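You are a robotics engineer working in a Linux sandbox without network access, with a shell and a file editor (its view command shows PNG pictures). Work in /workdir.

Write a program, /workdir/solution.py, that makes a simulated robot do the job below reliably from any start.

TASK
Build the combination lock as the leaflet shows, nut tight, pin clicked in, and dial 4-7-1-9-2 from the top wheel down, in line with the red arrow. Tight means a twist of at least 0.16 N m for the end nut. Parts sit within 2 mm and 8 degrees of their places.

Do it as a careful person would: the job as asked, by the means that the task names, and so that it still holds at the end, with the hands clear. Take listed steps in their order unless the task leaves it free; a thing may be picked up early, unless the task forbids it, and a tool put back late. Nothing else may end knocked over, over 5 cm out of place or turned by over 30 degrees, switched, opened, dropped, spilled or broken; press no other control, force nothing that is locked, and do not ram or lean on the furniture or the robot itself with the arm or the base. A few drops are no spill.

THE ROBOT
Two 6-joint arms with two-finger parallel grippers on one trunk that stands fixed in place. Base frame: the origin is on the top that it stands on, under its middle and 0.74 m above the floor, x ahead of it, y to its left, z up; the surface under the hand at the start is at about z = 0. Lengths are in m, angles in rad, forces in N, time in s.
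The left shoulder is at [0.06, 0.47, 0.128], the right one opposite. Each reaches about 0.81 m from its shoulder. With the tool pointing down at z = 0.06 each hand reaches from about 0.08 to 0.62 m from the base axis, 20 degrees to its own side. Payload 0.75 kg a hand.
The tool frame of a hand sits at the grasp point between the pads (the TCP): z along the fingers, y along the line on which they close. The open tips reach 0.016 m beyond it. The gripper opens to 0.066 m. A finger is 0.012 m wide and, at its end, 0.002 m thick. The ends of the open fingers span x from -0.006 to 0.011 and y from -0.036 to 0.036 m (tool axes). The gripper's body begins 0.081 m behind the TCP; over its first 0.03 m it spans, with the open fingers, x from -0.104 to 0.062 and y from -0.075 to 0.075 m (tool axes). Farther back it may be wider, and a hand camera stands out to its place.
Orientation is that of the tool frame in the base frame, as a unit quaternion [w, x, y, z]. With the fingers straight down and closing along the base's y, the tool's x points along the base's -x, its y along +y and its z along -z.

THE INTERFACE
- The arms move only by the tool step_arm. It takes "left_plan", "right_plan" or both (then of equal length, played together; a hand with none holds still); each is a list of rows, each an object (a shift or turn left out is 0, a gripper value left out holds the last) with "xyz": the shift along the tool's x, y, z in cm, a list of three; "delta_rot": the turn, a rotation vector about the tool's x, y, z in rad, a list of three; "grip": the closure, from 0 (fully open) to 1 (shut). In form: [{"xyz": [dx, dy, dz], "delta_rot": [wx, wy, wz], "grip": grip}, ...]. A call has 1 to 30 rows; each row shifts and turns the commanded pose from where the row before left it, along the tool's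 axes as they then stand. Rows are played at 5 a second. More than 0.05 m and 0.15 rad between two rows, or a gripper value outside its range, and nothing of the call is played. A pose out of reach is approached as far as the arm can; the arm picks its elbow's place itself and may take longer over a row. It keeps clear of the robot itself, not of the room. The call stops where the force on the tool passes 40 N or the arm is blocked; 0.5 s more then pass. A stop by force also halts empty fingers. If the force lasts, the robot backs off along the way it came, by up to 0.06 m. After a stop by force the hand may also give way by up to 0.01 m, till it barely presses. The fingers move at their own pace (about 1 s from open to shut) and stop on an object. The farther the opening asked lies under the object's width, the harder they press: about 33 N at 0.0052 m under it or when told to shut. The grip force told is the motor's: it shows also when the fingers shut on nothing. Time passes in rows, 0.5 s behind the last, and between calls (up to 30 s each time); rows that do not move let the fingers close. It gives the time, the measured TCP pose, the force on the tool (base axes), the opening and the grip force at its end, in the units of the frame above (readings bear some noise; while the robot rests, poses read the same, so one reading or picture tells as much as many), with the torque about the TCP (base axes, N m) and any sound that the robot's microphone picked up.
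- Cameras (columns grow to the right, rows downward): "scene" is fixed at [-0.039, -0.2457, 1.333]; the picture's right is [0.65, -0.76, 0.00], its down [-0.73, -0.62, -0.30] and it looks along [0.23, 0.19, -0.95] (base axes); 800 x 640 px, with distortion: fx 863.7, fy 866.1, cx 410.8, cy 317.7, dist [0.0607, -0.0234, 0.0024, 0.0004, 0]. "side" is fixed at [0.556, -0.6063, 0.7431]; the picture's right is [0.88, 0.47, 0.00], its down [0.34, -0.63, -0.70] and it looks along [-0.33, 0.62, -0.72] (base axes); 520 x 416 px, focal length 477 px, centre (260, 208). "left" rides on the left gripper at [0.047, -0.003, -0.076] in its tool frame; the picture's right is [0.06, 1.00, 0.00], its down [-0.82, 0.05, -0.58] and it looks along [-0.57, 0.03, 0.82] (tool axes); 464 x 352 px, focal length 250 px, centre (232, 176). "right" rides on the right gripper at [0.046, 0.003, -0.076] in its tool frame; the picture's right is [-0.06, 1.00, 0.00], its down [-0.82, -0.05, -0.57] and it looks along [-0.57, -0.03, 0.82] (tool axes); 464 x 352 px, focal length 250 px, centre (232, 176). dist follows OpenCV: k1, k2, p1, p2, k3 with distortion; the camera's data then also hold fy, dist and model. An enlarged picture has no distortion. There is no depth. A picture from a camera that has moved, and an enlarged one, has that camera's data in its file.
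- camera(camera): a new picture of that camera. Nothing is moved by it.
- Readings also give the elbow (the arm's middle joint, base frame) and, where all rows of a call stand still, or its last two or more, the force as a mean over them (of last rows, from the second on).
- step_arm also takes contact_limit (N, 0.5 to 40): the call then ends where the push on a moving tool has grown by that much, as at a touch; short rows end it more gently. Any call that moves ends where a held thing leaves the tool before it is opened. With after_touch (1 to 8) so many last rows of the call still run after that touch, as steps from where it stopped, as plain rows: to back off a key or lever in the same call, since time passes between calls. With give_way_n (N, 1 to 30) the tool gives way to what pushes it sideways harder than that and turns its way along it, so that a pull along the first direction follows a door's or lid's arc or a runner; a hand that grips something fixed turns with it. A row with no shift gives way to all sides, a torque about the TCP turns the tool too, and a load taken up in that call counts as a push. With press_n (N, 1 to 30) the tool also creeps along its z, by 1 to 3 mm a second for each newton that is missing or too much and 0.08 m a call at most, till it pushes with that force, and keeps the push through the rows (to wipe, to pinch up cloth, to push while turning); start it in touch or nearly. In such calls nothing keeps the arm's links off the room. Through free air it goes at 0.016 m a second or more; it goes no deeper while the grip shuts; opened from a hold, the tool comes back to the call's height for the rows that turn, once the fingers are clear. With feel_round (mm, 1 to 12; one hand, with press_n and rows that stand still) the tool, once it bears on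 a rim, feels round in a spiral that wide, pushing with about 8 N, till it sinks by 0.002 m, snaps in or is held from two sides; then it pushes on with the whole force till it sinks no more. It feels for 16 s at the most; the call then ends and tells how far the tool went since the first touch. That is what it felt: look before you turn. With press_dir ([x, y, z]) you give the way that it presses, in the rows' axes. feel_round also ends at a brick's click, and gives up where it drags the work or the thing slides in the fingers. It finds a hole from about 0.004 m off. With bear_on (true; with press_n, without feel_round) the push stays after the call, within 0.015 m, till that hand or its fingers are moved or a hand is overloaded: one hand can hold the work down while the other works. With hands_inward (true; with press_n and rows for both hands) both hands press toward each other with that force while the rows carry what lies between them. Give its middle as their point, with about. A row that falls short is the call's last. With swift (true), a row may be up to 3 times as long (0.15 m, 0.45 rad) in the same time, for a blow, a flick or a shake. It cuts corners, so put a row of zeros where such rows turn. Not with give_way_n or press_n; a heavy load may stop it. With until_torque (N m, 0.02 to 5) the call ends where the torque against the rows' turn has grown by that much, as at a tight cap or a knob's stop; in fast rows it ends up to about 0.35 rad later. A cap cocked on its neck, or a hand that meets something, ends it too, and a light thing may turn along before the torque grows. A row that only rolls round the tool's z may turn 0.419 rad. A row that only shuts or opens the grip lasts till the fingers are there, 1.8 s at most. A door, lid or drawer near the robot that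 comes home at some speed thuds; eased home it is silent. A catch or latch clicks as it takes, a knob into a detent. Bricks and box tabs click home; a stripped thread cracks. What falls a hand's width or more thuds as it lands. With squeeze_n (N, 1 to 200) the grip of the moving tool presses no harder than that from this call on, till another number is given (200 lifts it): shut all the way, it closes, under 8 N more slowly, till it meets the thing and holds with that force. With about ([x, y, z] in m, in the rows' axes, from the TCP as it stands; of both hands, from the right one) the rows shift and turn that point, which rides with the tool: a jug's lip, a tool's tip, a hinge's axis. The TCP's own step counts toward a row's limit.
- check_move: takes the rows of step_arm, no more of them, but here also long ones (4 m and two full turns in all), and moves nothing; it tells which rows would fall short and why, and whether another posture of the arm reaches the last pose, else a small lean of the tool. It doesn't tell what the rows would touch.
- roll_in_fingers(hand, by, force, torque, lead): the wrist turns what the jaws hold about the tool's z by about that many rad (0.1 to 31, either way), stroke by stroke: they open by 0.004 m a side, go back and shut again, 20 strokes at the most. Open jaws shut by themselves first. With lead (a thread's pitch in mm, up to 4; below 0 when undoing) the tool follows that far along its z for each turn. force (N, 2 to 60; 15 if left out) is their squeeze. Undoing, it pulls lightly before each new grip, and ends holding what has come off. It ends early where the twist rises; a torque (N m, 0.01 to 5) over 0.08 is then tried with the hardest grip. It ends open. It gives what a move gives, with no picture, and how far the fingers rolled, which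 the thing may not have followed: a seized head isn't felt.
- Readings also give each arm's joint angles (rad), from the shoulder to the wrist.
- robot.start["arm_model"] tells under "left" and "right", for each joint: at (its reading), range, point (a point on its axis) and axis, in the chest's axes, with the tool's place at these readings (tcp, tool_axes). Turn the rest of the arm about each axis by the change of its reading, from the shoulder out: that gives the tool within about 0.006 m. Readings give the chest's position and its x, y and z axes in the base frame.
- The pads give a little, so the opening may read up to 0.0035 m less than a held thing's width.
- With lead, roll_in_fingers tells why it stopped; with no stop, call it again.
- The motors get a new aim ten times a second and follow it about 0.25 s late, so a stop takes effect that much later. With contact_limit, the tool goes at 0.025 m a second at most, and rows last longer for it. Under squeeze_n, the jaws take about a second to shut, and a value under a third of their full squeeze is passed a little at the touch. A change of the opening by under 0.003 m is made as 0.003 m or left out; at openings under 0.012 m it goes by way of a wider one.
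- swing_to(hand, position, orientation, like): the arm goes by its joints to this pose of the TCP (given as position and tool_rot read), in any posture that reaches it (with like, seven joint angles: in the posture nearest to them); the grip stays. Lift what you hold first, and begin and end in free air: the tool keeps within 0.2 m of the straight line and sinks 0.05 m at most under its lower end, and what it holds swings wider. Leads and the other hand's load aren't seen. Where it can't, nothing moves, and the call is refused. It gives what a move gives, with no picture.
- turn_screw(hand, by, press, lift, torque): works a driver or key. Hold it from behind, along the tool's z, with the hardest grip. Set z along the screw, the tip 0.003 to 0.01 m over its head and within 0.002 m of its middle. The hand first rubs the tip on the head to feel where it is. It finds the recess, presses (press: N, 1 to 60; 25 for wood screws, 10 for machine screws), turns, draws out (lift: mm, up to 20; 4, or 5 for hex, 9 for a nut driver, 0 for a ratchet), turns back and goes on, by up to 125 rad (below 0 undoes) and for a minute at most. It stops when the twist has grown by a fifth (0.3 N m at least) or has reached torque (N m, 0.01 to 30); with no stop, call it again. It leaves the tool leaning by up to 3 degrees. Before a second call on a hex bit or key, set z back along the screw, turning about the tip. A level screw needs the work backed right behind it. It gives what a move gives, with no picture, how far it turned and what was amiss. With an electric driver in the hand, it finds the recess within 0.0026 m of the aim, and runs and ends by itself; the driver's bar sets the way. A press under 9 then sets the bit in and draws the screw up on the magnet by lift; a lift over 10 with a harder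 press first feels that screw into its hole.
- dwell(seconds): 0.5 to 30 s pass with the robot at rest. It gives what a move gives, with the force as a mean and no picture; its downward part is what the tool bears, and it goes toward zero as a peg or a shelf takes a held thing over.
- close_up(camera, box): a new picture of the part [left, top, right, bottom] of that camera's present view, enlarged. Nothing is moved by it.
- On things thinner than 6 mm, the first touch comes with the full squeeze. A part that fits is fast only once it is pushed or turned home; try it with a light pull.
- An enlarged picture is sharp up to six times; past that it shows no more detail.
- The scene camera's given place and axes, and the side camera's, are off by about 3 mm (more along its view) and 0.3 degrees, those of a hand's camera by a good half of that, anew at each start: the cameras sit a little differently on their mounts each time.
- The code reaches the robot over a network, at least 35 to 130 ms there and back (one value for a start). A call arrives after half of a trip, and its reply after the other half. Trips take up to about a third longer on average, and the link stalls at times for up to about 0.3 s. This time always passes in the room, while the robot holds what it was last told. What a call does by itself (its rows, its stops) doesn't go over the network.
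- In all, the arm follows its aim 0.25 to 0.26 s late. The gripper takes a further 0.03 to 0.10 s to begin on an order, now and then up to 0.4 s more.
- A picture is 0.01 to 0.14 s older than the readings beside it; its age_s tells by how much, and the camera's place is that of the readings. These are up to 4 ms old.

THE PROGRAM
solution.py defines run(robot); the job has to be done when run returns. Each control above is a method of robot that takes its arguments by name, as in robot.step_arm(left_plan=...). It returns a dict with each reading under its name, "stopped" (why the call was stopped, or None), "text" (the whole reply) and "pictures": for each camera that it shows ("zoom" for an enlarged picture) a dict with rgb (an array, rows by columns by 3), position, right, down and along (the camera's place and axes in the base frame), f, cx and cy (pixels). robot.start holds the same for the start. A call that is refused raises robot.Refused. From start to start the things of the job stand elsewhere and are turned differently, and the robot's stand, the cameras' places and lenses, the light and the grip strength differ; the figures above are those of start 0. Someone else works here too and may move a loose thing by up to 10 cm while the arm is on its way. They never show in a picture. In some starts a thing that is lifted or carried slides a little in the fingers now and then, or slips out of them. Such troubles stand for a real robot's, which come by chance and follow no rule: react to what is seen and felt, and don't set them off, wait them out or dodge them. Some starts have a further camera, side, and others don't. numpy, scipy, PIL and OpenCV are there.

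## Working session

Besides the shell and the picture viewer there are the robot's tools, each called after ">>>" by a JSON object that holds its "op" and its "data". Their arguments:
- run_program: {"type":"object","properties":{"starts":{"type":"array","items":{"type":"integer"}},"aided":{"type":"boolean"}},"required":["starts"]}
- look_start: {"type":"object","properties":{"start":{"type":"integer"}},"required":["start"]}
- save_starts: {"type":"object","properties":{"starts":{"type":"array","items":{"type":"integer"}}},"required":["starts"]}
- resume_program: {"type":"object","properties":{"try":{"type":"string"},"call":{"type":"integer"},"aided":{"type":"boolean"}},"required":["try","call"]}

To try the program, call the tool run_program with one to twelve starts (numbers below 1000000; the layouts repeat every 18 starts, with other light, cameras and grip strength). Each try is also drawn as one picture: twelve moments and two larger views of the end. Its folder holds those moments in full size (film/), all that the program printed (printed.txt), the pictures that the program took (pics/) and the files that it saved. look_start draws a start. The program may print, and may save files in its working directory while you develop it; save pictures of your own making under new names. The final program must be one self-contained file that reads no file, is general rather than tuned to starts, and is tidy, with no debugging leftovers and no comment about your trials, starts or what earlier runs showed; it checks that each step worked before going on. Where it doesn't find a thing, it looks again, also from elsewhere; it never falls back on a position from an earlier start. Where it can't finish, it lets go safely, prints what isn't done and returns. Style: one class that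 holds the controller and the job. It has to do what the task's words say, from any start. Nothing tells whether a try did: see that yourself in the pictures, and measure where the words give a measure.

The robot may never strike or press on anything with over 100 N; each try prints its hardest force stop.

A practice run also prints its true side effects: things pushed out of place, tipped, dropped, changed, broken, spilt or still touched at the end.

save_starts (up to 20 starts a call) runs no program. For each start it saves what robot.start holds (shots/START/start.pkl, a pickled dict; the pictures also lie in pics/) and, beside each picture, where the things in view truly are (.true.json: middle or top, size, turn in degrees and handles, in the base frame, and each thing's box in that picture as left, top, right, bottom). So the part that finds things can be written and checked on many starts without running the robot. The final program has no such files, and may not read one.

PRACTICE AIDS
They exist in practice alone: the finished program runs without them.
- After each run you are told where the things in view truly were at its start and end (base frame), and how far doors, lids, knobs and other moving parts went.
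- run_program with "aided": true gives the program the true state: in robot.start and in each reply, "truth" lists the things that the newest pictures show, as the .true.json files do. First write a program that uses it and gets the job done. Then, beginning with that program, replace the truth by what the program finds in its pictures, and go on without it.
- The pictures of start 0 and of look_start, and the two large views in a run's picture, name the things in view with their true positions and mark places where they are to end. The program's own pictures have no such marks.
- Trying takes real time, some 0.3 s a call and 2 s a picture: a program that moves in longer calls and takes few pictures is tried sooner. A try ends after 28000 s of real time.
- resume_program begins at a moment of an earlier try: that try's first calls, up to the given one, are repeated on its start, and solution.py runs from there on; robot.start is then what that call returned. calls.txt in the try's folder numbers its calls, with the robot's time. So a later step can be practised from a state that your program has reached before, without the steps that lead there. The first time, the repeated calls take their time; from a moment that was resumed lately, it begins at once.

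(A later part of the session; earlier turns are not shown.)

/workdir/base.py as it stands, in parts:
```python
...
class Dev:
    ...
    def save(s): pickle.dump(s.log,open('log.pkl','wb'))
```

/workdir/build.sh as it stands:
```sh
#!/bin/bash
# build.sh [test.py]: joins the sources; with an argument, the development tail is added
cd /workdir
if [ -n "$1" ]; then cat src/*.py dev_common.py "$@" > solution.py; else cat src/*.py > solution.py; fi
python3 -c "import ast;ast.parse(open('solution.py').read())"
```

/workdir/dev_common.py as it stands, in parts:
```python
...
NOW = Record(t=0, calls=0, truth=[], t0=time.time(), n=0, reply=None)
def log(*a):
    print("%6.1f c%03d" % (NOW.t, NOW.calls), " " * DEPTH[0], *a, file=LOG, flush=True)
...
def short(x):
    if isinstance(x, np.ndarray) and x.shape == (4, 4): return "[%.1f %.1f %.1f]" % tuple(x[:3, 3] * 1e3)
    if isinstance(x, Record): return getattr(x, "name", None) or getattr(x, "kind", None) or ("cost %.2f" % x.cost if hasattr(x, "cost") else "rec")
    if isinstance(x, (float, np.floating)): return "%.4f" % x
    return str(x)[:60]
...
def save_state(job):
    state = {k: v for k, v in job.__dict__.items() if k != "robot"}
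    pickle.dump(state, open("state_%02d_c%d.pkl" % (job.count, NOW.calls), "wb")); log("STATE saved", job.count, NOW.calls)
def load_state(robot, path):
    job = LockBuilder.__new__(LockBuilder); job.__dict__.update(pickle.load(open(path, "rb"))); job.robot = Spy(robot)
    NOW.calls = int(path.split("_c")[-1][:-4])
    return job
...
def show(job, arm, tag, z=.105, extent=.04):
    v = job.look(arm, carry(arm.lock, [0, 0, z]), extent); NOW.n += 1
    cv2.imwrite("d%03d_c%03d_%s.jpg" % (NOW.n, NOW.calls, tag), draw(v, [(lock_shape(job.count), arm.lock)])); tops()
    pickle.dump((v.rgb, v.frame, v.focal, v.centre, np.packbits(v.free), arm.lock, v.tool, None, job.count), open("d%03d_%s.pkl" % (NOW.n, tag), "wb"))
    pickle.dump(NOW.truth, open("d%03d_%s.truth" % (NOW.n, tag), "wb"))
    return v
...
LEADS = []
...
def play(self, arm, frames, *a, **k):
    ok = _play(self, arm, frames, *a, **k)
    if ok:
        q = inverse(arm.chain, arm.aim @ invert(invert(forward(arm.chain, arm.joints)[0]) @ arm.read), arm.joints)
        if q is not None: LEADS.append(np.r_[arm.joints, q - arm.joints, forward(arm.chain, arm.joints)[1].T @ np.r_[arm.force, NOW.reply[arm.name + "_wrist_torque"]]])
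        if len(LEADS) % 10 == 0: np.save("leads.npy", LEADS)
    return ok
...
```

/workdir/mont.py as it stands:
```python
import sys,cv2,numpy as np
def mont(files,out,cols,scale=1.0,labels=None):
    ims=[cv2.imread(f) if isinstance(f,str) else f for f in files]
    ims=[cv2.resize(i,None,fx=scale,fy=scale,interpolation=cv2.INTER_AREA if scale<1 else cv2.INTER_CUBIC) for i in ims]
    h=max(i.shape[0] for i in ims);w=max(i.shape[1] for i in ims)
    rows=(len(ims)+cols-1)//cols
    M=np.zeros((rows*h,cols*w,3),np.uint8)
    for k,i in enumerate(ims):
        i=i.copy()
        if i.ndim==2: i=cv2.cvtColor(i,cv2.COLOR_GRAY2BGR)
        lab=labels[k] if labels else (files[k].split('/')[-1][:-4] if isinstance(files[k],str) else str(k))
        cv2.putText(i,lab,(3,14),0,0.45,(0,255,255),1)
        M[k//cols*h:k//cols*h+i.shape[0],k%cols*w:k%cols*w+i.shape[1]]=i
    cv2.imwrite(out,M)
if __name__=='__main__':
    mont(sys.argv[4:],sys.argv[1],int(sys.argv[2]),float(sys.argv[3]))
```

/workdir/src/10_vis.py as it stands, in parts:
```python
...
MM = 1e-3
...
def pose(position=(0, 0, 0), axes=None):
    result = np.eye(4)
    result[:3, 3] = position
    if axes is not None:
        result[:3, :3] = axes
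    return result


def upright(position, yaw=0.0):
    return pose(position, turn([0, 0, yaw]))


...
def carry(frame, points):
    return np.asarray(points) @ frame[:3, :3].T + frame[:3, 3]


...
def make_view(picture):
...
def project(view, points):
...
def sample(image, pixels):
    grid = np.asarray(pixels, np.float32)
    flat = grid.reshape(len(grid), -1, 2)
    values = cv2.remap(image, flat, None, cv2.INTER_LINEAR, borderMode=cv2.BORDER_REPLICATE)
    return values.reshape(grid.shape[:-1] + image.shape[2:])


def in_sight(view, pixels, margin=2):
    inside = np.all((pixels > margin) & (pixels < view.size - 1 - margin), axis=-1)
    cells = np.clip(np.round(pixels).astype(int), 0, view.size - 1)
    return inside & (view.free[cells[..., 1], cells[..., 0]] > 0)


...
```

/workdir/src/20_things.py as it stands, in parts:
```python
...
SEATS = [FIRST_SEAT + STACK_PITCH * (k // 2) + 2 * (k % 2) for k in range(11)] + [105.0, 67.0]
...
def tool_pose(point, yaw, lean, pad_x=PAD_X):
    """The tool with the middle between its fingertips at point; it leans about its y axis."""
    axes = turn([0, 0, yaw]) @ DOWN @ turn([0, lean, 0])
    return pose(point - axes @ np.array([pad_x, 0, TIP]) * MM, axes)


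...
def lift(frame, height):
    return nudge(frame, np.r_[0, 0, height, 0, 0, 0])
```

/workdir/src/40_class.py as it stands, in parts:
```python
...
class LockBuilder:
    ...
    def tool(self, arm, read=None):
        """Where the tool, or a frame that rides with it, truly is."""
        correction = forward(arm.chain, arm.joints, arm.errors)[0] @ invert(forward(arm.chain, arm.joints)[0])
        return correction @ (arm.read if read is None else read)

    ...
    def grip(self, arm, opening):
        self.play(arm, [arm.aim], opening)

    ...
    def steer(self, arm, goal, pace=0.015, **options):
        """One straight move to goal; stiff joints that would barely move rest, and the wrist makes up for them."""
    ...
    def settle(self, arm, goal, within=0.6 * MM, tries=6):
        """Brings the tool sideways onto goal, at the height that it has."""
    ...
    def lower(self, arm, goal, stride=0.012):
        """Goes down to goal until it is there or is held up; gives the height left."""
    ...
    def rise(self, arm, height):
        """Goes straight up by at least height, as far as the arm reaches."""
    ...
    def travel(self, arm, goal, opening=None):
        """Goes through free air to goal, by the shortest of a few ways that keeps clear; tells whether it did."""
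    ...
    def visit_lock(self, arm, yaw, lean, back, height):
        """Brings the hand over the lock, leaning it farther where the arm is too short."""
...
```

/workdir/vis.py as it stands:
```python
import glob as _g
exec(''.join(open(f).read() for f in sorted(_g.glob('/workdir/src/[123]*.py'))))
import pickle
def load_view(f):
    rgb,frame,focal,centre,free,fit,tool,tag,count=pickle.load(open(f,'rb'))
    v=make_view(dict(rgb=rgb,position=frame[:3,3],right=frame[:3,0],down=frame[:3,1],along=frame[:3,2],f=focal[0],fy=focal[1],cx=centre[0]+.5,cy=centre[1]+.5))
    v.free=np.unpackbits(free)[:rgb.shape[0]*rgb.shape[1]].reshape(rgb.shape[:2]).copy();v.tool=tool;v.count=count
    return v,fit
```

```bash
cd /workdir && R=$(ls -d runs/* | tail -1); echo $R; sed '/STATE saved 12/q' $R/log.txt | grep -v "settle\|lower\|steer\|roll -\|grip ->" | cut -c1-200 | uniq -f2; sed -n '/STATE saved 12/,$p' $R/log.txt | grep -v "settle\|lower" | cut -c1-170
```

```text
runs/018_start3
   0.0 c541  sight_held -> True sup 0.88/104 d001 held [-1.04  0.26 17.71] gap 28.5 axis [2.8 0.1] yaw -162.1
   0.0 c541  sight_lock -> [320.1 -129.2 -0.0] sup 0.93/98 0.90/98 d002 res [ 0.1  -0.03  0.06  0.02 -0.35 -0.07] local [-0.05  0.03 -0.04  0.02  0.07  0.03]
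 547.9 c545     TRUE  nut [0.319, -0.13, 0.116] -58.0 0;  pin [0.381, -0.346, 0.044] -77.0 0; body [0.317, -0.13, 0.063] -90.0 0;
 557.0 c546  roll 2.37 ok True moved 2.366 q6 2.396 lag 0.0076 torque -0.138 F [-0.1  0.2  2. ] gap 28.5 grip 33.0 tool [320.6 -129.1 126.1]
 557.0 c547     TRUE  nut [0.319, -0.129, 0.116] 168.0 1;  pin [0.381, -0.346, 0.044] -77.0 0; body [0.317, -0.13, 0.063] -91.0 1;
 560.7 c550     TRUE  nut [0.319, -0.13, 0.116] 168.0 0;  pin [0.381, -0.346, 0.044] -77.0 0; body [0.317, -0.13, 0.063] -90.0 0;
 573.5 c553  roll 3.00 ok True moved 2.986 q6 1.796 lag 0.0166 torque -0.108 F [3.  4.7 0.2] gap 28.9 grip 7.9 tool [319.7 -130.1 130.4]
 573.5 c554     TRUE  nut [0.319, -0.13, 0.115] 2.0 0;  pin [0.381, -0.346, 0.044] -77.0 0; body [0.317, -0.13, 0.063] -91.0 0;
 576.8 c557     TRUE  nut [0.32, -0.13, 0.115] 2.0 0;  pin [0.381, -0.346, 0.044] -77.0 0; body [0.318, -0.13, 0.063] -91.0 0;
 590.7 c561  roll 3.00 ok True moved 2.988 q6 1.817 lag 0.0056 torque -0.111 F [2.2 1.5 0.3] gap 29.3 grip 9.4 tool [320.1 -129.0 127.3]
 590.7 c562     TRUE  nut [0.319, -0.129, 0.114] -168.0 1;  pin [0.381, -0.346, 0.044] -77.0 0; body [0.317, -0.129, 0.063] -91.0 1;
 594.0 c565     TRUE  nut [0.32, -0.13, 0.114] -168.0 0;  pin [0.381, -0.346, 0.044] -77.0 0; body [0.318, -0.13, 0.063] -91.0 0;
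 608.0 c568  roll 3.00 ok True moved 2.990 q6 1.805 lag 0.0101 torque -0.164 F [ 2.   2.2 -0.3] gap 28.9 grip 8.9 tool [320.4 -129.7 127.2]
 608.0 c569     TRUE  nut [0.319, -0.13, 0.114] 23.0 0;  pin [0.381, -0.346, 0.044] -77.0 0; body [0.318, -0.13, 0.063] -91.0 0;
 611.4 c572     TRUE  nut [0.32, -0.13, 0.113] 23.0 0;  pin [0.381, -0.346, 0.044] -77.0 0; body [0.318, -0.13, 0.063] -91.0 0;
 623.7 c575  roll 3.00 ok True moved 2.986 q6 1.810 lag 0.0097 torque -0.158 F [3.4 2.4 0.3] gap 29.3 grip 8.0 tool [319.6 -129.6 126.8]
 623.7 c576     TRUE  nut [0.318, -0.129, 0.113] -148.0 1;  pin [0.381, -0.346, 0.044] -77.0 0; body [0.317, -0.129, 0.063] -91.0 1;
 626.9 c579     TRUE  nut [0.32, -0.13, 0.113] -148.0 0;  pin [0.381, -0.346, 0.044] -77.0 0; body [0.318, -0.13, 0.063] -91.0 0;
 641.3 c584  roll 3.00 ok True moved 2.988 q6 1.815 lag 0.0096 torque -0.145 F [3.  2.9 0.3] gap 28.9 grip 8.5 tool [319.7 -129.8 126.6]
 641.3 c585     TRUE  nut [0.319, -0.13, 0.112] 46.0 1;  pin [0.381, -0.346, 0.044] -77.0 0; body [0.317, -0.13, 0.063] -91.0 0;
 644.6 c588     TRUE  nut [0.32, -0.13, 0.112] 46.0 0;  pin [0.381, -0.346, 0.044] -77.0 0; body [0.318, -0.13, 0.063] -91.0 0;
 658.6 c593  roll 3.00 ok True moved 2.991 q6 1.815 lag 0.0049 torque -0.131 F [-2.2 -4.2 -0.1] gap 29.3 grip 8.9 tool [319.3 -130.2 126.2]
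 658.6 c594     TRUE  nut [0.318, -0.13, 0.112] -124.0 1;  pin [0.381, -0.346, 0.044] -77.0 0; body [0.317, -0.13, 0.063] -91.0 1;
 661.9 c597     TRUE  nut [0.32, -0.13, 0.111] -124.0 0;  pin [0.381, -0.346, 0.044] -77.0 0; body [0.318, -0.13, 0.063] -91.0 0;
 676.6 c601  roll 3.00 ok True moved 2.988 q6 1.808 lag 0.0054 torque -0.172 F [0.8 1.6 0. ] gap 28.9 grip 8.3 tool [319.5 -130.3 125.2]
 676.6 c602     TRUE  nut [0.319, -0.131, 0.111] 67.0 0;  pin [0.381, -0.346, 0.044] -77.0 0; body [0.317, -0.13, 0.063] -91.0 1;
 679.9 c605     TRUE  nut [0.32, -0.13, 0.111] 67.0 0;  pin [0.381, -0.346, 0.044] -77.0 0; body [0.318, -0.13, 0.063] -91.0 0;
 695.2 c609  roll 3.00 ok True moved 2.987 q6 1.798 lag 0.0081 torque -0.199 F [ 0.5 -0.6  1.2] gap 29.3 grip 8.6 tool [320.4 -129.9 124.0]
 695.2 c610     TRUE  nut [0.32, -0.13, 0.11] -43.0 0;  pin [0.381, -0.346, 0.044] -77.0 0; body [0.318, -0.13, 0.063] -91.0 0;
 709.8 c617     !! step_arm {'stopped': 'stopped in row 20 (right hand): the held thing left the tool; the commanded pose is now the measured one', 'stopped in row 20 (right hand)': 'the held thing le
 709.8 c617  roll 3.00 ok False moved 1.890 q6 0.712 lag 0.0000 torque 0.074 F [-0.1  1.2  3.9] gap 0.0 grip 6.5 tool [311.7 -128.4 125.0]
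 709.8 c617  stopped in row 20 (right hand): the held thing left the tool; the commanded pose is now the measured one
 709.8 c618     TRUE  nut [0.329, -0.122, 0.112] -42.0 8;  pin [0.381, -0.346, 0.044] -77.0 0; body [0.322, -0.126, 0.065] -90.0 8;
 712.4 c621     TRUE  nut [0.319, -0.13, 0.11] -42.0 0;  pin [0.381, -0.346, 0.044] -77.0 0; body [0.317, -0.13, 0.063] -90.0 0;
 716.8 c626  STATE saved 11 626
 717.6 c627  roll 0.03 ok True moved 0.021 q6 0.000 lag 0.0163 torque -0.152 F [ 0.5 -0.7  1. ] gap 28.9 grip 33.6 tool [320.6 -129.1 124.2]
 718.4 c628  roll 0.03 ok True moved 0.023 q6 0.023 lag 0.0221 torque -0.272 F [0.5 0.5 0.1] gap 28.9 grip 32.9 tool [320.6 -129.0 124.2]
 719.2 c629  roll 0.03 ok True moved 0.035 q6 0.058 lag 0.0172 torque -0.310 F [3.4 3.4 0.4] gap 28.9 grip 33.2 tool [320.6 -129.0 124.3]
 720.0 c630  roll 0.03 ok True moved 0.019 q6 0.077 lag 0.0275 torque -0.385 F [1.9 1.5 0.8] gap 28.9 grip 32.3 tool [320.5 -129.0 124.3]
 720.8 c631  roll 0.03 ok True moved 0.035 q6 0.112 lag 0.0233 torque -0.345 F [1.1 1.  0.1] gap 28.9 grip 32.6 tool [320.6 -129.0 124.3]
 721.6 c632  roll 0.03 ok True moved 0.024 q6 0.136 lag 0.0292 torque -0.380 F [3.2 3.  1. ] gap 28.9 grip 33.0 tool [320.7 -128.8 124.3]
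 722.4 c633  roll 0.03 ok True moved 0.040 q6 0.176 lag 0.0187 torque -0.441 F [3.6 4.3 0.3] gap 28.9 grip 32.9 tool [320.8 -128.8 124.3]
 722.4 c634     TRUE  nut [0.319, -0.13, 0.11] -53.0 0;  pin [0.381, -0.346, 0.044] -77.0 0; body [0.317, -0.13, 0.063] -91.0 0;
 724.4 c636  STATE saved 12 636
 724.4 c636  STATE saved 12 636
 724.4 c636  fetch pin
 724.4 c636   best_grasp -> cost 0.00 right [381.0 -346.0 6.0] lean 0.00
 724.4 c636   pick right pin True
 728.2 c638    travel -> True z 110.8 miss [-1.8 -2.1 -1.4 -1.  -0.3 -0.7] sag [  5  -9   5 -13  -1  17] F [0.4 1.7 3.3] gap 41.8
 728.2 c639    sight_part -> True sup 0.80/102 0.80/102 d025 res [-0.79  0.81 -0.09  0.07  0.19  0.01] [381.7 -346.8 6.0] yaw 12.9
 729.4 c640    steer -> True z 90.0 miss [-0.  -0.9  0.5 -0.5 -0.3 -0. ] sag [  5 -10   6 -15  -2  18] F [ 0.4 -1.2  3.3] gap 33.8
 730.5 c641     steer -> True z 79.9 miss [-0.1 -0.2  1.2 -0.4  0.   0.2] sag [  5 -11   5 -15   1  16] F [0.4 0.4 3.3] gap 33.8
 731.5 c642     steer -> True z 72.1 miss [ 0.7  0.8  1.8 -0.1 -0.4  0. ] sag [  5 -11   3 -14   1  16] F [-1.4 -0.9  1.5] gap 33.8
 732.7 c643    grip -> None gap 16.3 z 72.0
 734.2 c644    steer -> True z 120.8 miss [ 0.1  1.6 -0.7  0.2  0.2  0.1] sag [  5  -9   2 -14   1  16] F [ 0.1 -0.8 -5.2] gap 16.3
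 734.2 c645    sight_held -> True sup 0.71/61 d026 held [-0.72  0.7  67.98] gap 16.3 axis [ 0.4 -0.3] yaw -173.2
 734.2 c645   pick -> True 
 734.2 c645  fetch -> right 
 734.2 c645  STATE saved 12 645
 737.2 c647  travel -> True z 192.8 miss [0.2 3.2 0.1 0.5 0.3 0.3] sag [ 3 -4 -6 -8  2 10] F [-5.1 -5.8 -3.7] gap 16.3
 737.2 c647  pass_rim right 0.5236 115.0000 9
 737.2 c649   sight_held -> True sup 0.70/61 0.35/54 d027 held [-0.65  0.94 67.91] gap 16.3 axis [ 0.4 -0.5] yaw -173.2
 737.2 c649   sight_lock -> [320.5 -129.6 0.1] sup 0.94/109 0.96/109 d028 res [-0.44  0.37 -0.14 -0.21  0.16  0.06] local [ 0.4  -0.38  0.13  0.1  -0.04 -0.03]
 738.3 c650    steer -> True z 193.2 miss [-2.2 -0.7 -0.3 -0.2  0.8  0.2] sag [ 3 -4 -6 -5  4 10] F [3.1 2.7 1.1] gap 16.3
 739.1 c651    steer -> True z 193.0 miss [-0.5  0.4  0.2  0.1  0.4  0.2] sag [ 3 -4 -6 -5  4 10] F [ 1.   1.8 -1.2] gap 16.3
 740.1 c652    steer -> True z 188.2 miss [-0.6 -0.1 -1.6  0.2  0.3  0.2] sag [ 3 -5 -2 -2  0 10] F [ 0.1 -0.2  2.9] gap 16.3
 740.9 c653    steer -> True z 186.8 miss [-0.7 -0.6 -0.2  0.1  0.3  0.1] sag [ 3 -5 -1 -3  0 10] F [3.9 4.  2.7] gap 16.3
 741.7 c654    steer -> True z 186.2 miss [-0.8  0.5  0.6  0.3  0.3  0.1] sag [ 3 -5 -1 -1  2 10] F [2.1 1.  0.1] gap 16.3
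 742.5 c655    steer -> True z 186.1 miss [-0.6 -0.1  0.1  0.2  0.3  0.1] sag [ 3 -5 -1 -1  4 10] F [3.7 5.8 2.7] gap 16.3
 743.6 c656    steer -> True z 181.7 miss [ 1.1  0.1 -0.6  0.2 -0.1  0.1] sag [ 3 -5  1 -1  1 10] F [3.1 4.6 2.7] gap 16.3
 744.9 c657    steer -> True z 178.7 miss [-0.4 -0.2 -2.   0.1  0.4  0.1] sag [ 3 -5  4 -1 -2 10] F [2.6 3.3 3.2] gap 16.3
 745.8 c658    steer -> True z 172.4 miss [-0.3 -0.7  1.6  0.1  0.1  0.1] sag [ 3 -7  3 -1  0 10] F [0.9 2.1 3.3] gap 16.3
 745.8 c658  pass_rim -> True 
 747.0 c659   steer -> True z 166.0 miss [-0.2  0.2  0.5  0.1  0.   0.1] sag [ 3 -6  3 -1  1 10] F [ 0.3 -0.6  3. ] gap 16.3
 748.2 c660   steer -> True z 162.0 miss [ 0.6 -0.4 -2.1 -0.3  0.1 -0. ] sag [ 3 -6  3 -1  0 10] F [4.1 5.1 6. ] gap 16.3
 749.4 c661   steer -> True z 157.3 miss [ 0.4 -0.3 -1.3 -0.2  0.2 -0.1] sag [ 3 -3  1 -2  3 10] F [0.4 1.  5.6] gap 16.3
 750.6 c662   steer -> True z 155.6 miss [-0.7 -1.1 -4.2 -0.4  0.6 -0.2] sag [ 3  1  3 -1  2 10] F [0.3 0.9 8.8] gap 16.3
 751.8 c663   steer -> True z 154.7 miss [-0.9 -1.3 -5.1 -0.4  0.7 -0.2] sag [ 3  6  4 -1  2 10] F [-0.9 -0.8 10.3] gap 16.3
 751.8 c664     TRUE  nut [0.32, -0.13, 0.11] -52.0 0;  pin [0.32, -0.129, 0.125] -62.0 1; body [0.318, -0.13, 0.063] -91.0 0;
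 751.8 c664  STATE saved 12 664
 751.8 c664  real time 1679.0794937610626
```

```bash
cd /workdir && ls v | head -40; cd runs/018_start3; python3 ../../mont.py ../../v/m.png 3 0.62 d025* d026*.jpg d027*.jpg d028*.jpg d029*.jpg film/11*; cd ../..; python3 - <<'E'
import numpy as np
L=np.load('runs/018_start3/leads.npy');print(L.shape)
np.set_printoptions(precision=2,suppress=True,linewidth=200)
q,lead,tau=L[:,:6],L[:,6:12],L[:,12:]
d=np.abs(np.diff(q[:,:5],axis=0)).max(1)<0.03
dl=np.diff(lead,axis=0)[d];dt=np.diff(tau,axis=0)[d]
print(d.sum(),[(round(-(dl[:,j]@dt[:,j])/(dl[:,j]@dl[:,j]),1),round(-(dt[:,j]@dt[:,j])/(dl[:,j]@dt[:,j]),1)) for j in range(6)])
E
```

```text
a.png
b.png
lockcal.pkl
m.png
(93, 18)
85 [(np.float64(-1.3), np.float64(-23184.8)), (np.float64(35.7), np.float64(457.1)), (np.float64(173.1), np.float64(1023.1)), (np.float64(21.0), np.float64(164.7)), (np.float64(105.2), np.float64(453.7)), (np.float64(10.2), np.float64(17.1))]
```

View /workdir/v/m.png

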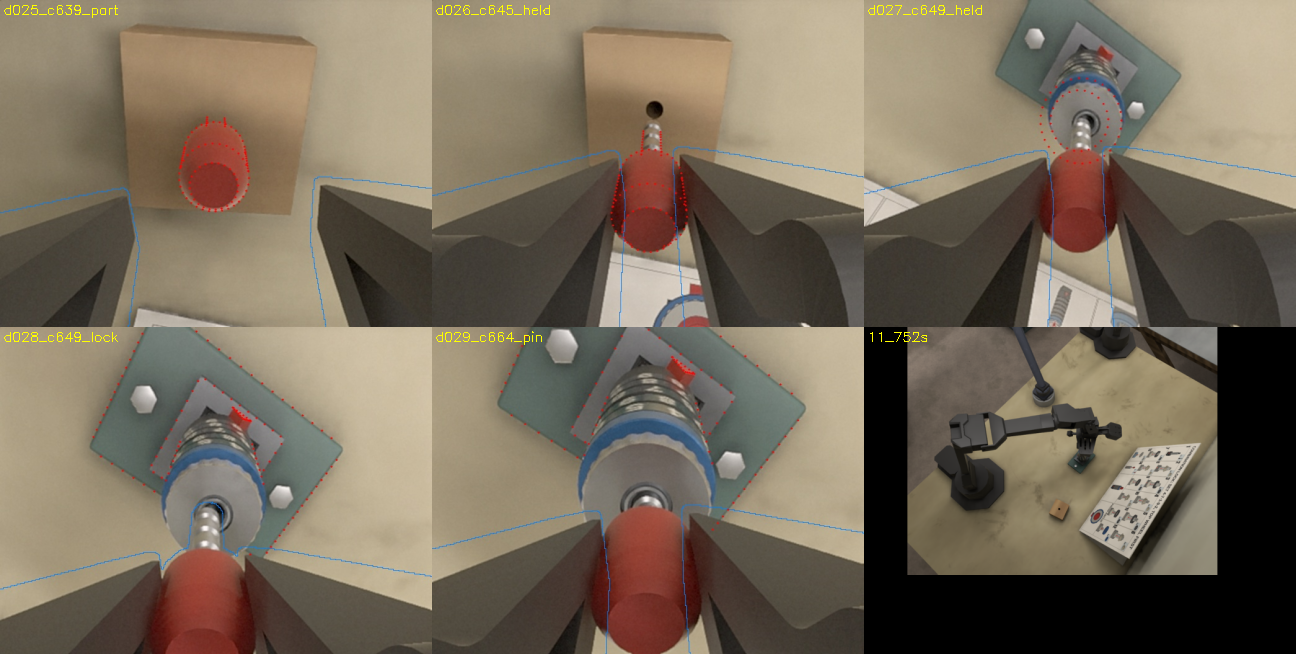

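```bash
cd /workdir && ls runs/002_start0/pics runs/003_start0/pics | head -30; python3 - <<'E'
import pickle,cv2,numpy as np
from vis import *
tiles,_=pickle.load(open('runs/015_start5/tiles_scene.pkl','rb'))
L=upright([0.39,0.051,0],np.radians(1))@pose([-0.0965,0,0])
s,y=np.meshgrid(np.linspace(0.36,0,360),np.linspace(0.215,-0.215,1290),indexing='ij')
P=carry(L,np.stack([s*0.193,y,s*0.265],-1))
out=np.zeros(P.shape,np.uint8)
for t in tiles:
    v=make_view(t);px=project(v,P);ok=in_sight(v,px);out[ok]=sample(v.rgb,px)[ok]
cv2.imwrite('v/a.png',out[...,::-1])
E
```

```text
runs/002_start0/pics:
000_left.json
000_left.png
000_right.json
000_right.png
000_scene.json
000_scene.png
000_side.json
000_side.png
001_zoom.json
001_zoom.png
002_zoom.json
002_zoom.png
003_zoom.json
003_zoom.png
004_zoom.json
004_zoom.png
005_zoom.json
005_zoom.png
006_zoom.json
006_zoom.png
007_zoom.json
007_zoom.png
008_zoom.json
008_zoom.png
009_zoom.json
009_zoom.png
010_zoom.json
010_zoom.png
011_zoom.json
```

View /workdir/v/a.png

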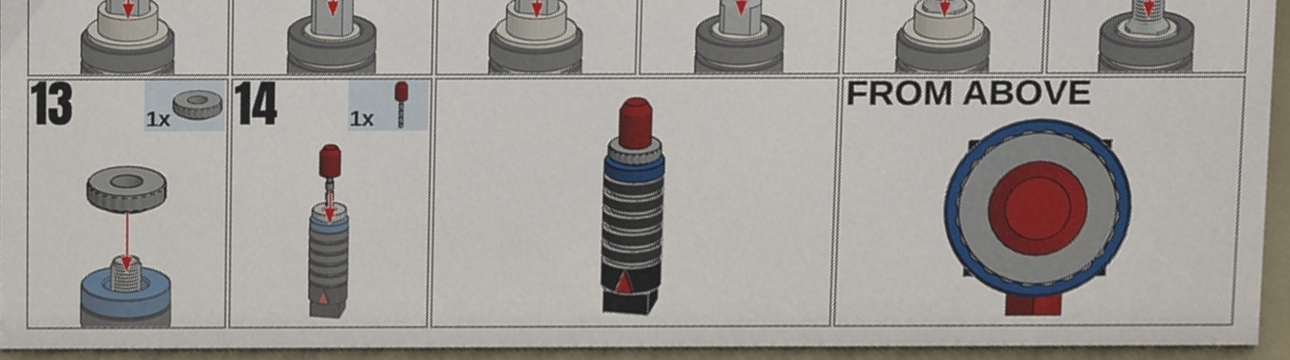

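```bash
cd /workdir && python3 - <<'E'
import numpy as np
L=np.load('runs/018_start3/leads.npy')
np.set_printoptions(precision=2,suppress=True,linewidth=200)
for r in L[-22:]: print((r[6:12]*1e3).round(1),r[12:])
E
grep -h "" runs/008_start3/log.txt | head -5; cat t2.py | head -40
```

```text
[ -0.2 -14.8 -10.3   2.6   3.9  -0.3] [ 0.04  1.83  1.05  0.05 -0.22  0.1 ]
[  0.8   2.8  13.4 -15.2  -4.9  16.4] [ 0.44 -1.06 -1.1   0.28 -0.08  0.07]
[  4.1   1.   13.1 -18.8  -5.8  25.1] [-0.44 -1.08 -0.82 -0.14  0.06  0.  ]
[  4.7   2.4   8.1 -17.7   3.5  20. ] [ 0.14 -1.07 -0.94  0.13  0.01 -0.05]
[  5.3  -0.7   6.7 -16.3   0.9  17.9] [-0.08 -0.51  0.1  -0.07  0.25 -0.03]
[  5.6  -1.1   7.1 -12.1  -1.5  14.1] [-0.34 -0.63 -0.04 -0.21  0.18 -0.09]
[  6.4 -18.9  -3.1 -11.4   2.4  16.6] [-0.2   1.71  1.42 -0.23 -0.06 -0.07]
[  7.7   8.9 -12.2  -3.7   1.5  15. ] [ 0.34  0.94  2.62  0.08  1.44 -0.13]
[ 3.6 -4.4 -4.  -1.3  4.2 10.4] [-0.31 -0.17 -1.16 -0.13 -0.78 -0.03]
[ 3.6 -4.8 -4.8 -1.5  4.3 10.3] [ 0.14  0.56 -0.15 -0.03 -0.49 -0.01]
[ 2.7  6.2  7.2  1.1 -4.3 10. ] [-0.08 -1.18 -0.78  0.02  0.09 -0.01]
[ 3.2 -5.4  5.  -1.4  0.2 10.9] [-0.23 -0.73 -1.92 -0.01 -1.03 -0.05]
[ 2.8 -4.8 -4.   3.1  6.4 10.4] [-0.38  0.   -0.57 -0.15 -0.5  -0.08]
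[ 2.9 -5.  -0.2  3.4  6.5 10.6] [ 0.28 -0.62 -2.17  0.11 -1.25 -0.02]
[ 2.9 -5.6  7.8 -0.5 -3.8 11.6] [ 0.11 -0.74 -1.92  0.09 -1.    0.04]
[ 2.6 -4.1 10.4 -3.7 -4.5  9.9] [ 0.02 -1.08 -1.83  0.08 -0.77 -0.04]
[ 3.1  4.3  7.4 -0.3  1.8 11.5] [ 0.28 -1.28 -1.45  0.17 -0.4  -0.04]
[ 2.7  4.2  8.7 -1.5 -0.4  9.6] [-0.24 -1.21 -0.74 -0.07  0.14 -0.02]
[ 2.4 -3.2  9.   0.9 -2.6 10.7] [-0.06 -2.15 -3.19  0.03 -1.14 -0.  ]
[ 1.8 10.6  6.4 -5.3  0.7 10.8] [ 0.12 -2.19 -1.74  0.13 -0.03  0.01]
[ 0.2 15.2 10.4 -1.5 -0.9 10.9] [ 0.29 -3.57 -2.67  0.27 -0.01 -0.15]
[ 3.6 21.  11.5  0.1  0.8 10.3] [ 0.14 -4.45 -2.78  0.05  0.22 -0.04]
   7.6 c004  Traceback (most recent call last):
  File "solution.py", line 1012, in run
    truth_survey(job)
    ~~~~~~~~~~~~^^^^^
  File "solution.py", line 1001, in truth_survey
def run(robot):
    job = LockBuilder(Spy(robot)); D=[]
    try:
        for arm in job.arms:
            job.play(arm, [forward(arm.chain, q)[0] for q in job.route(arm, [posture(arm.chain, job.rest_pose(arm))])])
        truth_survey(job)
        job.builder, job.helper = sorted(job.arms, key=lambda a: np.linalg.norm(a.chain.shoulder - job.lock[:3, 3]))
        arm = job.builder; rng=np.random.default_rng(1)
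        job.travel(arm, tool_pose(job.lock[:3,3]+[0,0,0.15], 0.8, 0))
        q0=inverse(arm.chain,arm.aim,arm.joints); q=q0.copy()
        def go(q,tag,extra=0,n=1):
            F=forward(arm.chain,q)[0]; st=offset(F,arm.aim)
            job.play(arm,[nudge(arm.aim,st*(k+1)/n) for k in range(n)]+[F]*extra); D.append((tag,q.copy(),arm.joints,arm.read,arm.force,NOW.reply[arm.name+'_wrist_torque'],NOW.t))
        for k in range(4): go(q,'still')
        for k in range(12):
            q[5]+=0.002*(-1)**k; go(q,'roll')
        for k in range(6):
            q[5]+=0.002*(-1)**k; go(q,'roll+5',5)
        for j,st in((4,.003),(2,.003),(1,.003),(3,.004),(0,.002),(5,.004)):
            for sg,n in((1,12),(-1,20),(1,8)):
                for k in range(n):
                    q[j]+=sg*st; go(q,'j%d'%j)
        pickle.dump((arm.chain.__dict__,D),open('D.pkl','wb'))
    except Exception:
        log(traceback.format_exc())
    log("real time", time.time() - NOW.t0)
```

```bash
cd /workdir && cat > t6.py <<'E'
def roll(job, arm, angle, step=0.4, **options):
    count = int(np.ceil(abs(angle) / step)); q = arm.joints[5]; aim, sag = arm.aim, arm.sag
    frames = [arm.aim @ upright([0, 0, 0], angle * (k + 1) / count) for k in range(count)]
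    ok = job.play(arm, frames, **options); r = NOW.reply
    log("roll %.2f ok %s moved %.3f q6 %.3f torque %.3f F %s gap %.1f grip %.1f tool %s" % (angle, ok, arm.joints[5] - q, arm.joints[5], np.array(r[arm.name + "_wrist_torque"]) @ arm.read[:3, 2], arm.force, arm.gap, r[arm.name + "_grasp_force"], short(job.tool(arm))))
    if not ok: arm.sag = sag; log(r["stopped"])
    return ok
def wheels():
    log("   WHEELS", [(round(t["centre"][2] * 1e3), t["yaw"]) for t in sorted(NOW.truth, key=lambda t: t["centre"][2]) if t["name"] in ("number wheel", "thrust collar", "end nut")])
def run(robot):
    job = load_state(robot, "/workdir/runs/018_start3/state_12_c664.pkl")
    try:
        arm = job.arms[1]
        job.steer(arm, job.tool(arm)); job.grip(arm, 30); show(job, arm, "open")
        pin = [t for t in NOW.truth if t["name"] == "locking pin"][0]; z = pin["foot_top_z"][0]; arm.held = None
        here = job.tool(arm); yaw = np.arctan2(-here[0, 1], here[1, 1])
        goal = tool_pose(carry(arm.lock, [0, 0, z + 0.053]), yaw, 0)
        job.lower(arm, goal); job.settle(arm, goal, 0.7 * MM, 4); job.grip(arm, 0)
        sag = arm.sag
        for k in range(40):
            here = job.tool(arm)
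            job.steer(arm, lift(goal, here[2, 3] - goal[2, 3] - 0.004), pace=0.004)
            if arm.force[2] > 30 or any("sound" in k or "click" in str(v) for k, v in NOW.reply.items() if k != "text"): break
        show(job, arm, "pushed")
        for k in range(4):
            arm.sag = sag + (arm.sag - sag) * (0.5 if k < 3 else 0); job.steer(arm, lift(goal, job.tool(arm)[2, 3] - goal[2, 3]))
        job.grip(arm, 44); show(job, arm, "in"); job.count = 13; job.rise(arm, 0.03); save_state(job)
        for yaw, lean in ((-0.6, -0.7), (0, -0.7), (0.6, -0.7), (0, -0.4)):
            job.visit_lock(arm, yaw, lean, 0.03, 0.14); v = show(job, arm, "digits", 0.07, 0.045); wheels()
        yaw = 0.4
        job.travel(arm, tool_pose(carry(arm.lock, [0, 0, 0.15]), yaw, 0, 0), 44)
        for k, squeeze in ((4, 5), (3, 5), (2, 10), (1, 5), (0, 5)):
            goal = tool_pose(carry(arm.lock, [0, 0, (SEATS[2 * k + 1] + (2 if k else 6)) * MM]), yaw, 0, 0)
            job.lower(arm, goal); job.settle(arm, goal, 0.6 * MM, 4); show(job, arm, "before", 0.07, 0.045); wheels()
            job.play(arm, [arm.aim], 0, squeeze_n=squeeze); roll(job, arm, 1.0, 0.15); show(job, arm, "turned", 0.07, 0.045); wheels()
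            job.grip(arm, 44); roll(job, arm, -1.0)
        show(job, arm, "end", 0.07, 0.045); wheels()
    except Exception:
        log(traceback.format_exc())
    np.save("leads.npy", LEADS)
    log("real time", time.time() - NOW.t0)
E
./build.sh t6.py
```

```text
(no output)
```

>>> {"op": "resume_program", "data": {"try": "018_start3", "call": 664, "aided": true}}

```text
start 3: the program ran to its end; ended at 853 s after 100 calls; force stops 0; side effects: none; picture: runs/019_start3/film.png
truly, at the start (base frame, m): wheel hub middle [0.399, 0.168, 0.006], turned 69.0 degrees; number wheel middle [0.272, -0.544, 0.004], turned -40.0 degrees; wheel hub middle [0.379, 0.018, 0.006], turned -96.0 degrees; number wheel middle [0.403, -0.456, 0.004], turned -36.0 degrees; wheel hub middle [0.253, -0.013, 0.006], turned -84.0 degrees; number wheel middle [0.331, -0.468, 0.004], turned -56.0 degrees; wheel hub middle [0.406, 0.073, 0.006], turned -74.0 degrees; number wheel middle [0.417, -0.042, 0.004], turned 140.0 degrees; wheel hub middle [0.515, 0.128, 0.006], turned -107.0 degrees; number wheel middle [0.415, -0.219, 0.004], turned 36.0 degrees; thrust collar middle [0.246, -0.139, 0.004], turned 8.0 degrees; end nut middle [0.342, 0.085, 0.005], turned -44.0 degrees; locking pin middle [0.381, -0.346, 0.044], turned -77.0 degrees; combination lock body middle [0.318, -0.13, 0.063], turned -90.0 degrees; pin stand middle [0.381, -0.346, 0.017], turned -77.0 degrees; combination lock leaflet middle [0.574, -0.145, 0.133], turned -88.0 degrees
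truly, at the end (base frame, m): number wheel middle [0.32, -0.13, 0.059], turned 14.0 degrees; number wheel middle [0.32, -0.13, 0.081], turned -10.0 degrees; number wheel middle [0.32, -0.13, 0.048], turned -16.0 degrees; number wheel middle [0.319, -0.13, 0.092], turned 63.0 degrees; number wheel middle [0.32, -0.13, 0.07], turned 47.0 degrees; thrust collar middle [0.319, -0.13, 0.101], turned -135.0 degrees; end nut middle [0.32, -0.13, 0.11], turned -53.0 degrees; locking pin middle [0.319, -0.13, 0.105], turned -65.0 degrees; combination lock body middle [0.318, -0.13, 0.063], turned -91.0 degrees; pin stand middle [0.38, -0.347, 0.017], turned -77.0 degrees; combination lock leaflet middle [0.574, -0.145, 0.133], turned -88.0 degrees
```

```bash
cd /workdir; R=$(ls -d runs/* | tail -1); echo $R; sed '/STATE saved 13/q' $R/log.txt | grep -v "settle\|lower" | cut -c1-190 ; sed -n '/STATE saved 13/,$p' $R/log.txt | grep -v "settle\|lower\|steer\|TRUE\|roll -" | cut -c1-170
```

```text
runs/019_start3
 752.7 c665  steer -> True z 154.4 miss [-0.1  0.2  0.4  0.1 -0.   0.1] sag [ 3 -3  1 -2  3 10] F [2.8 1.2 3.3] gap 16.3
 753.7 c666  grip -> None gap 30.4 z 154.2
 753.7 c667     TRUE  nut [0.32, -0.13, 0.11] -52.0 0;  pin [0.32, -0.13, 0.125] -62.0 1; body [0.318, -0.13, 0.063] -91.0 0;
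 754.8 c668   steer -> True z 153.8 miss [ 0.6 -1.4  0.6 -0.6  0.5 -0.1] sag [ 2 -3  1 -1  4  8] F [-0.5  0.3 -1.9] gap 30.4
 755.6 c669   steer -> True z 154.1 miss [ 0.2  1.7 -0.3  0.2  0.7 -0.2] sag [ 2 -3  1  1  1  8] F [-0.6 -2.1 -1.3] gap 30.4
 756.4 c670   steer -> True z 154.1 miss [ 0.3  1.3  0.   0.1  0.7 -0.2] sag [ 2 -3  1  2 -2  8] F [-1.7 -2.6 -1. ] gap 30.4
 757.1 c671   steer -> True z 154.2 miss [-1.2 -1.1 -0.1 -0.5  1.  -0.2] sag [ 2 -3  1  3  2  8] F [4.2 4.1 1.6] gap 30.4
 758.1 c672  grip -> None gap 16.3 z 154.1
 759.1 c673  steer -> True z 154.0 miss [-0.1 -0.5 -3.9 -0.3  0.7 -0.2] sag [2 1 1 3 2 8] F [-2.8 -3.6  5.9] gap 16.3
 760.1 c674  steer -> True z 154.0 miss [-0.2 -0.5 -4.  -0.3  0.7 -0.2] sag [2 6 1 2 3 8] F [-1.3 -4.6  8.8] gap 16.3
 761.1 c675  steer -> True z 153.9 miss [-0.3 -0.6 -3.9 -0.   0.6 -0.2] sag [2 8 1 3 3 8] F [-3.7 -6.   8.1] gap 16.3
 762.1 c676  steer -> True z 153.6 miss [-0.6 -0.9 -3.7 -0.   0.6 -0.2] sag [ 2 10  4  3  1  8] F [ 0.1 -1.9 12.7] gap 16.3
 763.1 c677  steer -> True z 153.2 miss [-1.  -1.2 -3.6 -0.2  0.7 -0.2] sag [ 2 12  8  3  0  8] F [-1.  -2.6 14.8] gap 16.3
 764.1 c678  steer -> True z 148.0 miss [-0.8 -1.2  1.1  0.2  0.4 -0.3] sag [ 2 11  9  3  2  8] F [ 1.4  0.9 12.1] gap 16.3
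 765.1 c679  steer -> True z 145.1 miss [-0.6 -0.8 -1.1  0.1  0.7 -0.3] sag [ 2 11 10  3  3  8] F [ 3.4  4.  11. ] gap 16.3
 766.1 c680  steer -> True z 140.5 miss [-0.8 -0.3  0.7 -0.   0.3  0. ] sag [ 1 10  9  4  5  8] F [ 1.4  1.1 11.6] gap 16.3
 767.1 c681  steer -> True z 135.5 miss [-0.5 -0.4  1.   0.1  0.   0.1] sag [1 9 9 5 7 8] F [ 1.5  1.5 10.4] gap 16.3
 768.1 c682      !! step_arm {'heard': 'snap'}
 768.1 c682  steer -> True z 133.6 miss [-0.3 -0.3 -2.1  0.   0.1  0. ] sag [ 1  9 12  5  4  8] F [ 2.8  3.4 10.6] gap 16.3
 769.0 c683  steer -> True z 133.3 miss [-0.4 -0.4 -3.8 -0.4  0.2  0.2] sag [ 1 13 14  5  2  8] F [ 2.6  1.8 18.5] gap 16.3
 770.0 c684  steer -> True z 133.2 miss [-0.6 -0.5 -3.9 -0.5  0.4  0.2] sag [ 1 16 15  5  3  8] F [ 2.6  2.2 19.9] gap 16.3
 771.0 c685  steer -> True z 133.1 miss [-0.3 -0.4 -3.9 -0.3  0.3  0.2] sag [ 1 20 15  6  2  8] F [-3.4 -5.3 17.3] gap 16.3
 772.0 c686  steer -> True z 132.4 miss [-0.5 -0.4 -3.3 -0.2  0.2  0.2] sag [ 1 23 18  6  1  8] F [ 0.2 -1.3 20.6] gap 16.3
 773.0 c687  steer -> True z 130.4 miss [-0.5 -0.3 -2.  -0.2  0.3  0.1] sag [ 1 23 19  6  1  8] F [ 1.7  0.6 21.7] gap 16.3
 774.0 c688  steer -> True z 130.4 miss [-0.5 -0.4 -4.  -0.2  0.2  0.2] sag [ 1 26 22  6 -2  8] F [-1.4 -2.9 23. ] gap 16.3
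 775.0 c689  steer -> True z 130.3 miss [-0.7 -0.6 -3.9 -0.3  0.3  0.2] sag [ 1 28 25  7 -5  8] F [ 2.   2.3 29.9] gap 16.3
 776.1 c690  steer -> True z 130.4 miss [-0.9 -0.7 -4.  -0.5  0.3  0.2] sag [ 1 32 27  7 -6  8] F [ 2.2  1.2 32. ] gap 16.3
 776.1 c691     TRUE  nut [0.32, -0.129, 0.11] -52.0 0;  pin [0.32, -0.129, 0.105] -64.0 0; body [0.318, -0.13, 0.063] -90.0 0;
 777.0 c692  steer -> True z 130.4 miss [-0.7 -0.2 -0.3 -0.4  0.1  0.2] sag [ 1 15 14  4 -1  8] F [ 2.1  1.5 11.4] gap 16.3
 777.8 c693  steer -> True z 130.4 miss [-0.5  0.   0.  -0.4  0.1  0.2] sag [2 6 7 4 1 8] F [ 0.5 -0.4  6.7] gap 16.3
 778.5 c694  steer -> True z 130.5 miss [-0.3  0.2 -0.1 -0.4 -0.   0.2] sag [2 2 4 5 2 8] F [ 0.9 -1.2  1.8] gap 16.3
 779.3 c695  steer -> True z 130.4 miss [-0.2  0.4  0.1 -0.4 -0.   0.2] sag [ 2 -3  1  4  2  8] F [-1.6 -3.1 -0.3] gap 16.3
 780.5 c696  grip -> None gap 44.5 z 130.3
 780.5 c697     TRUE  nut [0.319, -0.13, 0.11] -52.0 0;  pin [0.319, -0.13, 0.105] -64.0 0; body [0.317, -0.13, 0.063] -90.0 0;
 781.8 c698  steer -> True z 161.5 miss [ 1.7  0.9  1.8  0.  -0.4  0. ] sag [ 2 -2 -4  2  3  8] F [ 0.2  1.1 -3.8] gap 44.5
 781.8 c698  STATE saved 13 698
 781.8 c698  STATE saved 13 698
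 785.5 c700  travel -> True z 152.3 miss [-0.2 -1.3  0.8 -0.2  0.1  0. ] sag [ 1 -5 -5  6  6  0] F [1.7 0.8 3.5] gap 44.5
 785.5 c701     WHEELS [(48, -14.0), (59, 16.0), (70, 46.0), (81, -1.0), (92, 134.0), (101, -106.0), (110, -52.0)]
 789.6 c703  travel -> True z 152.5 miss [ 0.7 -0.5  0.6 -0.3 -0.2 -0.6] sag [  5  -4  -8 -20  11  31] F [0.3 1.8 3.9] gap 44.5
 789.6 c704     WHEELS [(48, -14.0), (59, 16.0), (70, 46.0), (81, -1.0), (92, 134.0), (101, -106.0), (110, -52.0)]
 793.6 c706  travel -> True z 153.6 miss [ 2.2  0.4 -0.4  0.4 -0.7 -0.7] sag [  5  -6  -2 -14  -5  28] F [0.7 0.3 3.6] gap 44.5
 793.6 c707     WHEELS [(48, -14.0), (59, 16.0), (70, 46.0), (81, -1.0), (92, 134.0), (101, -106.0), (110, -52.0)]
 797.6 c709  travel -> True z 156.9 miss [-0.3 -1.8 -1.9 -0.4  0.4  0.1] sag [  3  -5  -2 -10   0  21] F [0.7 1.1 3.1] gap 44.5
 797.6 c710     WHEELS [(48, -14.0), (59, 16.0), (70, 46.0), (81, -1.0), (92, 134.0), (101, -106.0), (110, -52.0)]
 801.1 c712  travel -> True z 165.6 miss [-1.4 -0.7 -0.1  0.2  0.7  0.6] sag [ 3 -6 -1 -1  4  7] F [0.3 0.7 2.5] gap 44.5
 807.2 c718     WHEELS [(48, -14.0), (59, 16.0), (70, 46.0), (81, -1.0), (92, 134.0), (101, -106.0), (110, -52.0)]
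 810.9 c720  roll 1.00 ok True moved 0.982 q6 1.457 torque -0.157 F [-0.5  0.2  1.8] gap 33.4 grip 4.9 tool [319.2 -129.4 103.6]
 810.9 c721     WHEELS [(48, -17.0), (59, 13.0), (70, 43.0), (81, -4.0), (92, 95.0), (101, -147.0), (110, -53.0)]
 812.0 c722  grip -> None gap 44.5 z 103.6
 817.3 c729     WHEELS [(48, -17.0), (59, 13.0), (70, 43.0), (81, -4.0), (92, 97.0), (101, -143.0), (110, -53.0)]
 821.5 c731  roll 1.00 ok True moved 0.991 q6 1.464 torque -0.163 F [3.4 3.5 2. ] gap 33.4 grip 5.7 tool [321.7 -129.1 94.8]
 821.5 c732     WHEELS [(48, -17.0), (59, 13.0), (70, 43.0), (81, -22.0), (92, 55.0), (101, -142.0), (110, -53.0)]
 822.6 c733  grip -> None gap 43.7 z 93.9
 826.5 c738     WHEELS [(48, -17.0), (59, 13.0), (70, 43.0), (81, -17.0), (92, 58.0), (101, -139.0), (110, -52.0)]
 830.7 c740  roll 1.00 ok True moved 0.990 q6 1.463 torque -0.128 F [-4.7 -1.9 -0.1] gap 30.0 grip 8.6 tool [314.9 -125.4 82.8]
 830.7 c741     WHEELS [(49, -16.0), (60, 14.0), (71, 40.0), (82, -16.0), (93, 59.0), (101, -138.0), (111, -51.0)]
 831.8 c742  grip -> None gap 44.1 z 82.6
 835.6 c747     WHEELS [(48, -16.0), (59, 14.0), (70, 44.0), (81, -14.0), (92, 62.0), (101, -136.0), (110, -51.0)]
 839.8 c749  roll 1.00 ok True moved 0.990 q6 1.468 torque -0.229 F [ 1.9  0.1 -0.9] gap 33.8 grip 6.0 tool [321.9 -130.1 73.1]
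 839.8 c750     WHEELS [(48, -18.0), (59, 8.0), (70, 38.0), (81, -17.0), (92, 57.0), (101, -140.0), (110, -53.0)]
 840.9 c751  grip -> None gap 43.7 z 73.0
 846.2 c758     WHEELS [(48, -17.0), (59, 13.0), (70, 43.0), (81, -14.0), (92, 61.0), (101, -137.0), (110, -53.0)]
 850.6 c760  roll 1.00 ok True moved 0.988 q6 1.464 torque -0.216 F [ 1.9  0.  -0.7] gap 33.4 grip 5.7 tool [319.9 -129.4 66.0]
 850.6 c761     WHEELS [(48, -22.0), (59, 8.0), (70, 43.0), (81, -14.0), (92, 58.0), (101, -139.0), (110, -53.0)]
 851.7 c762  grip -> None gap 43.7 z 66.2
 852.9 c764     WHEELS [(48, -16.0), (59, 14.0), (70, 47.0), (81, -10.0), (92, 63.0), (101, -135.0), (110, -53.0)]
 852.9 c764  real time 2353.8343846797943
```

```bash
cd /workdir; tail -1 runs/016_start3/log.txt; ls -l --time-style=+%T runs/019_start3/*.jpg | awk '{print $6,$7}' | head -20; cd runs/019_start3; python3 ../../mont.py ../../v/m.png 4 0.47 d003*.jpg d004*.jpg d005*.jpg d007*.jpg d009*.jpg d011*.jpg d013*.jpg d017*.jpg
```

```text
 844.9 c553  real time 2033.1962332725525
06:30:15 runs/019_start3/d001_c667_open.jpg
06:34:10 runs/019_start3/d002_c691_pushed.jpg
06:35:00 runs/019_start3/d003_c697_in.jpg
06:35:04 runs/019_start3/d004_c701_digits.jpg
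06:35:08 runs/019_start3/d005_c704_digits.jpg
06:35:12 runs/019_start3/d006_c707_digits.jpg
06:35:15 runs/019_start3/d007_c710_digits.jpg
06:35:22 runs/019_start3/d008_c718_before.jpg
06:36:18 runs/019_start3/d009_c721_turned.jpg
06:36:34 runs/019_start3/d010_c729_before.jpg
06:37:40 runs/019_start3/d011_c732_turned.jpg
06:37:54 runs/019_start3/d012_c738_before.jpg
06:38:47 runs/019_start3/d013_c741_turned.jpg
06:39:04 runs/019_start3/d014_c747_before.jpg
06:39:56 runs/019_start3/d015_c750_turned.jpg
06:40:29 runs/019_start3/d016_c758_before.jpg
06:41:17 runs/019_start3/d017_c761_turned.jpg
06:41:36 runs/019_start3/d018_c764_end.jpg
```

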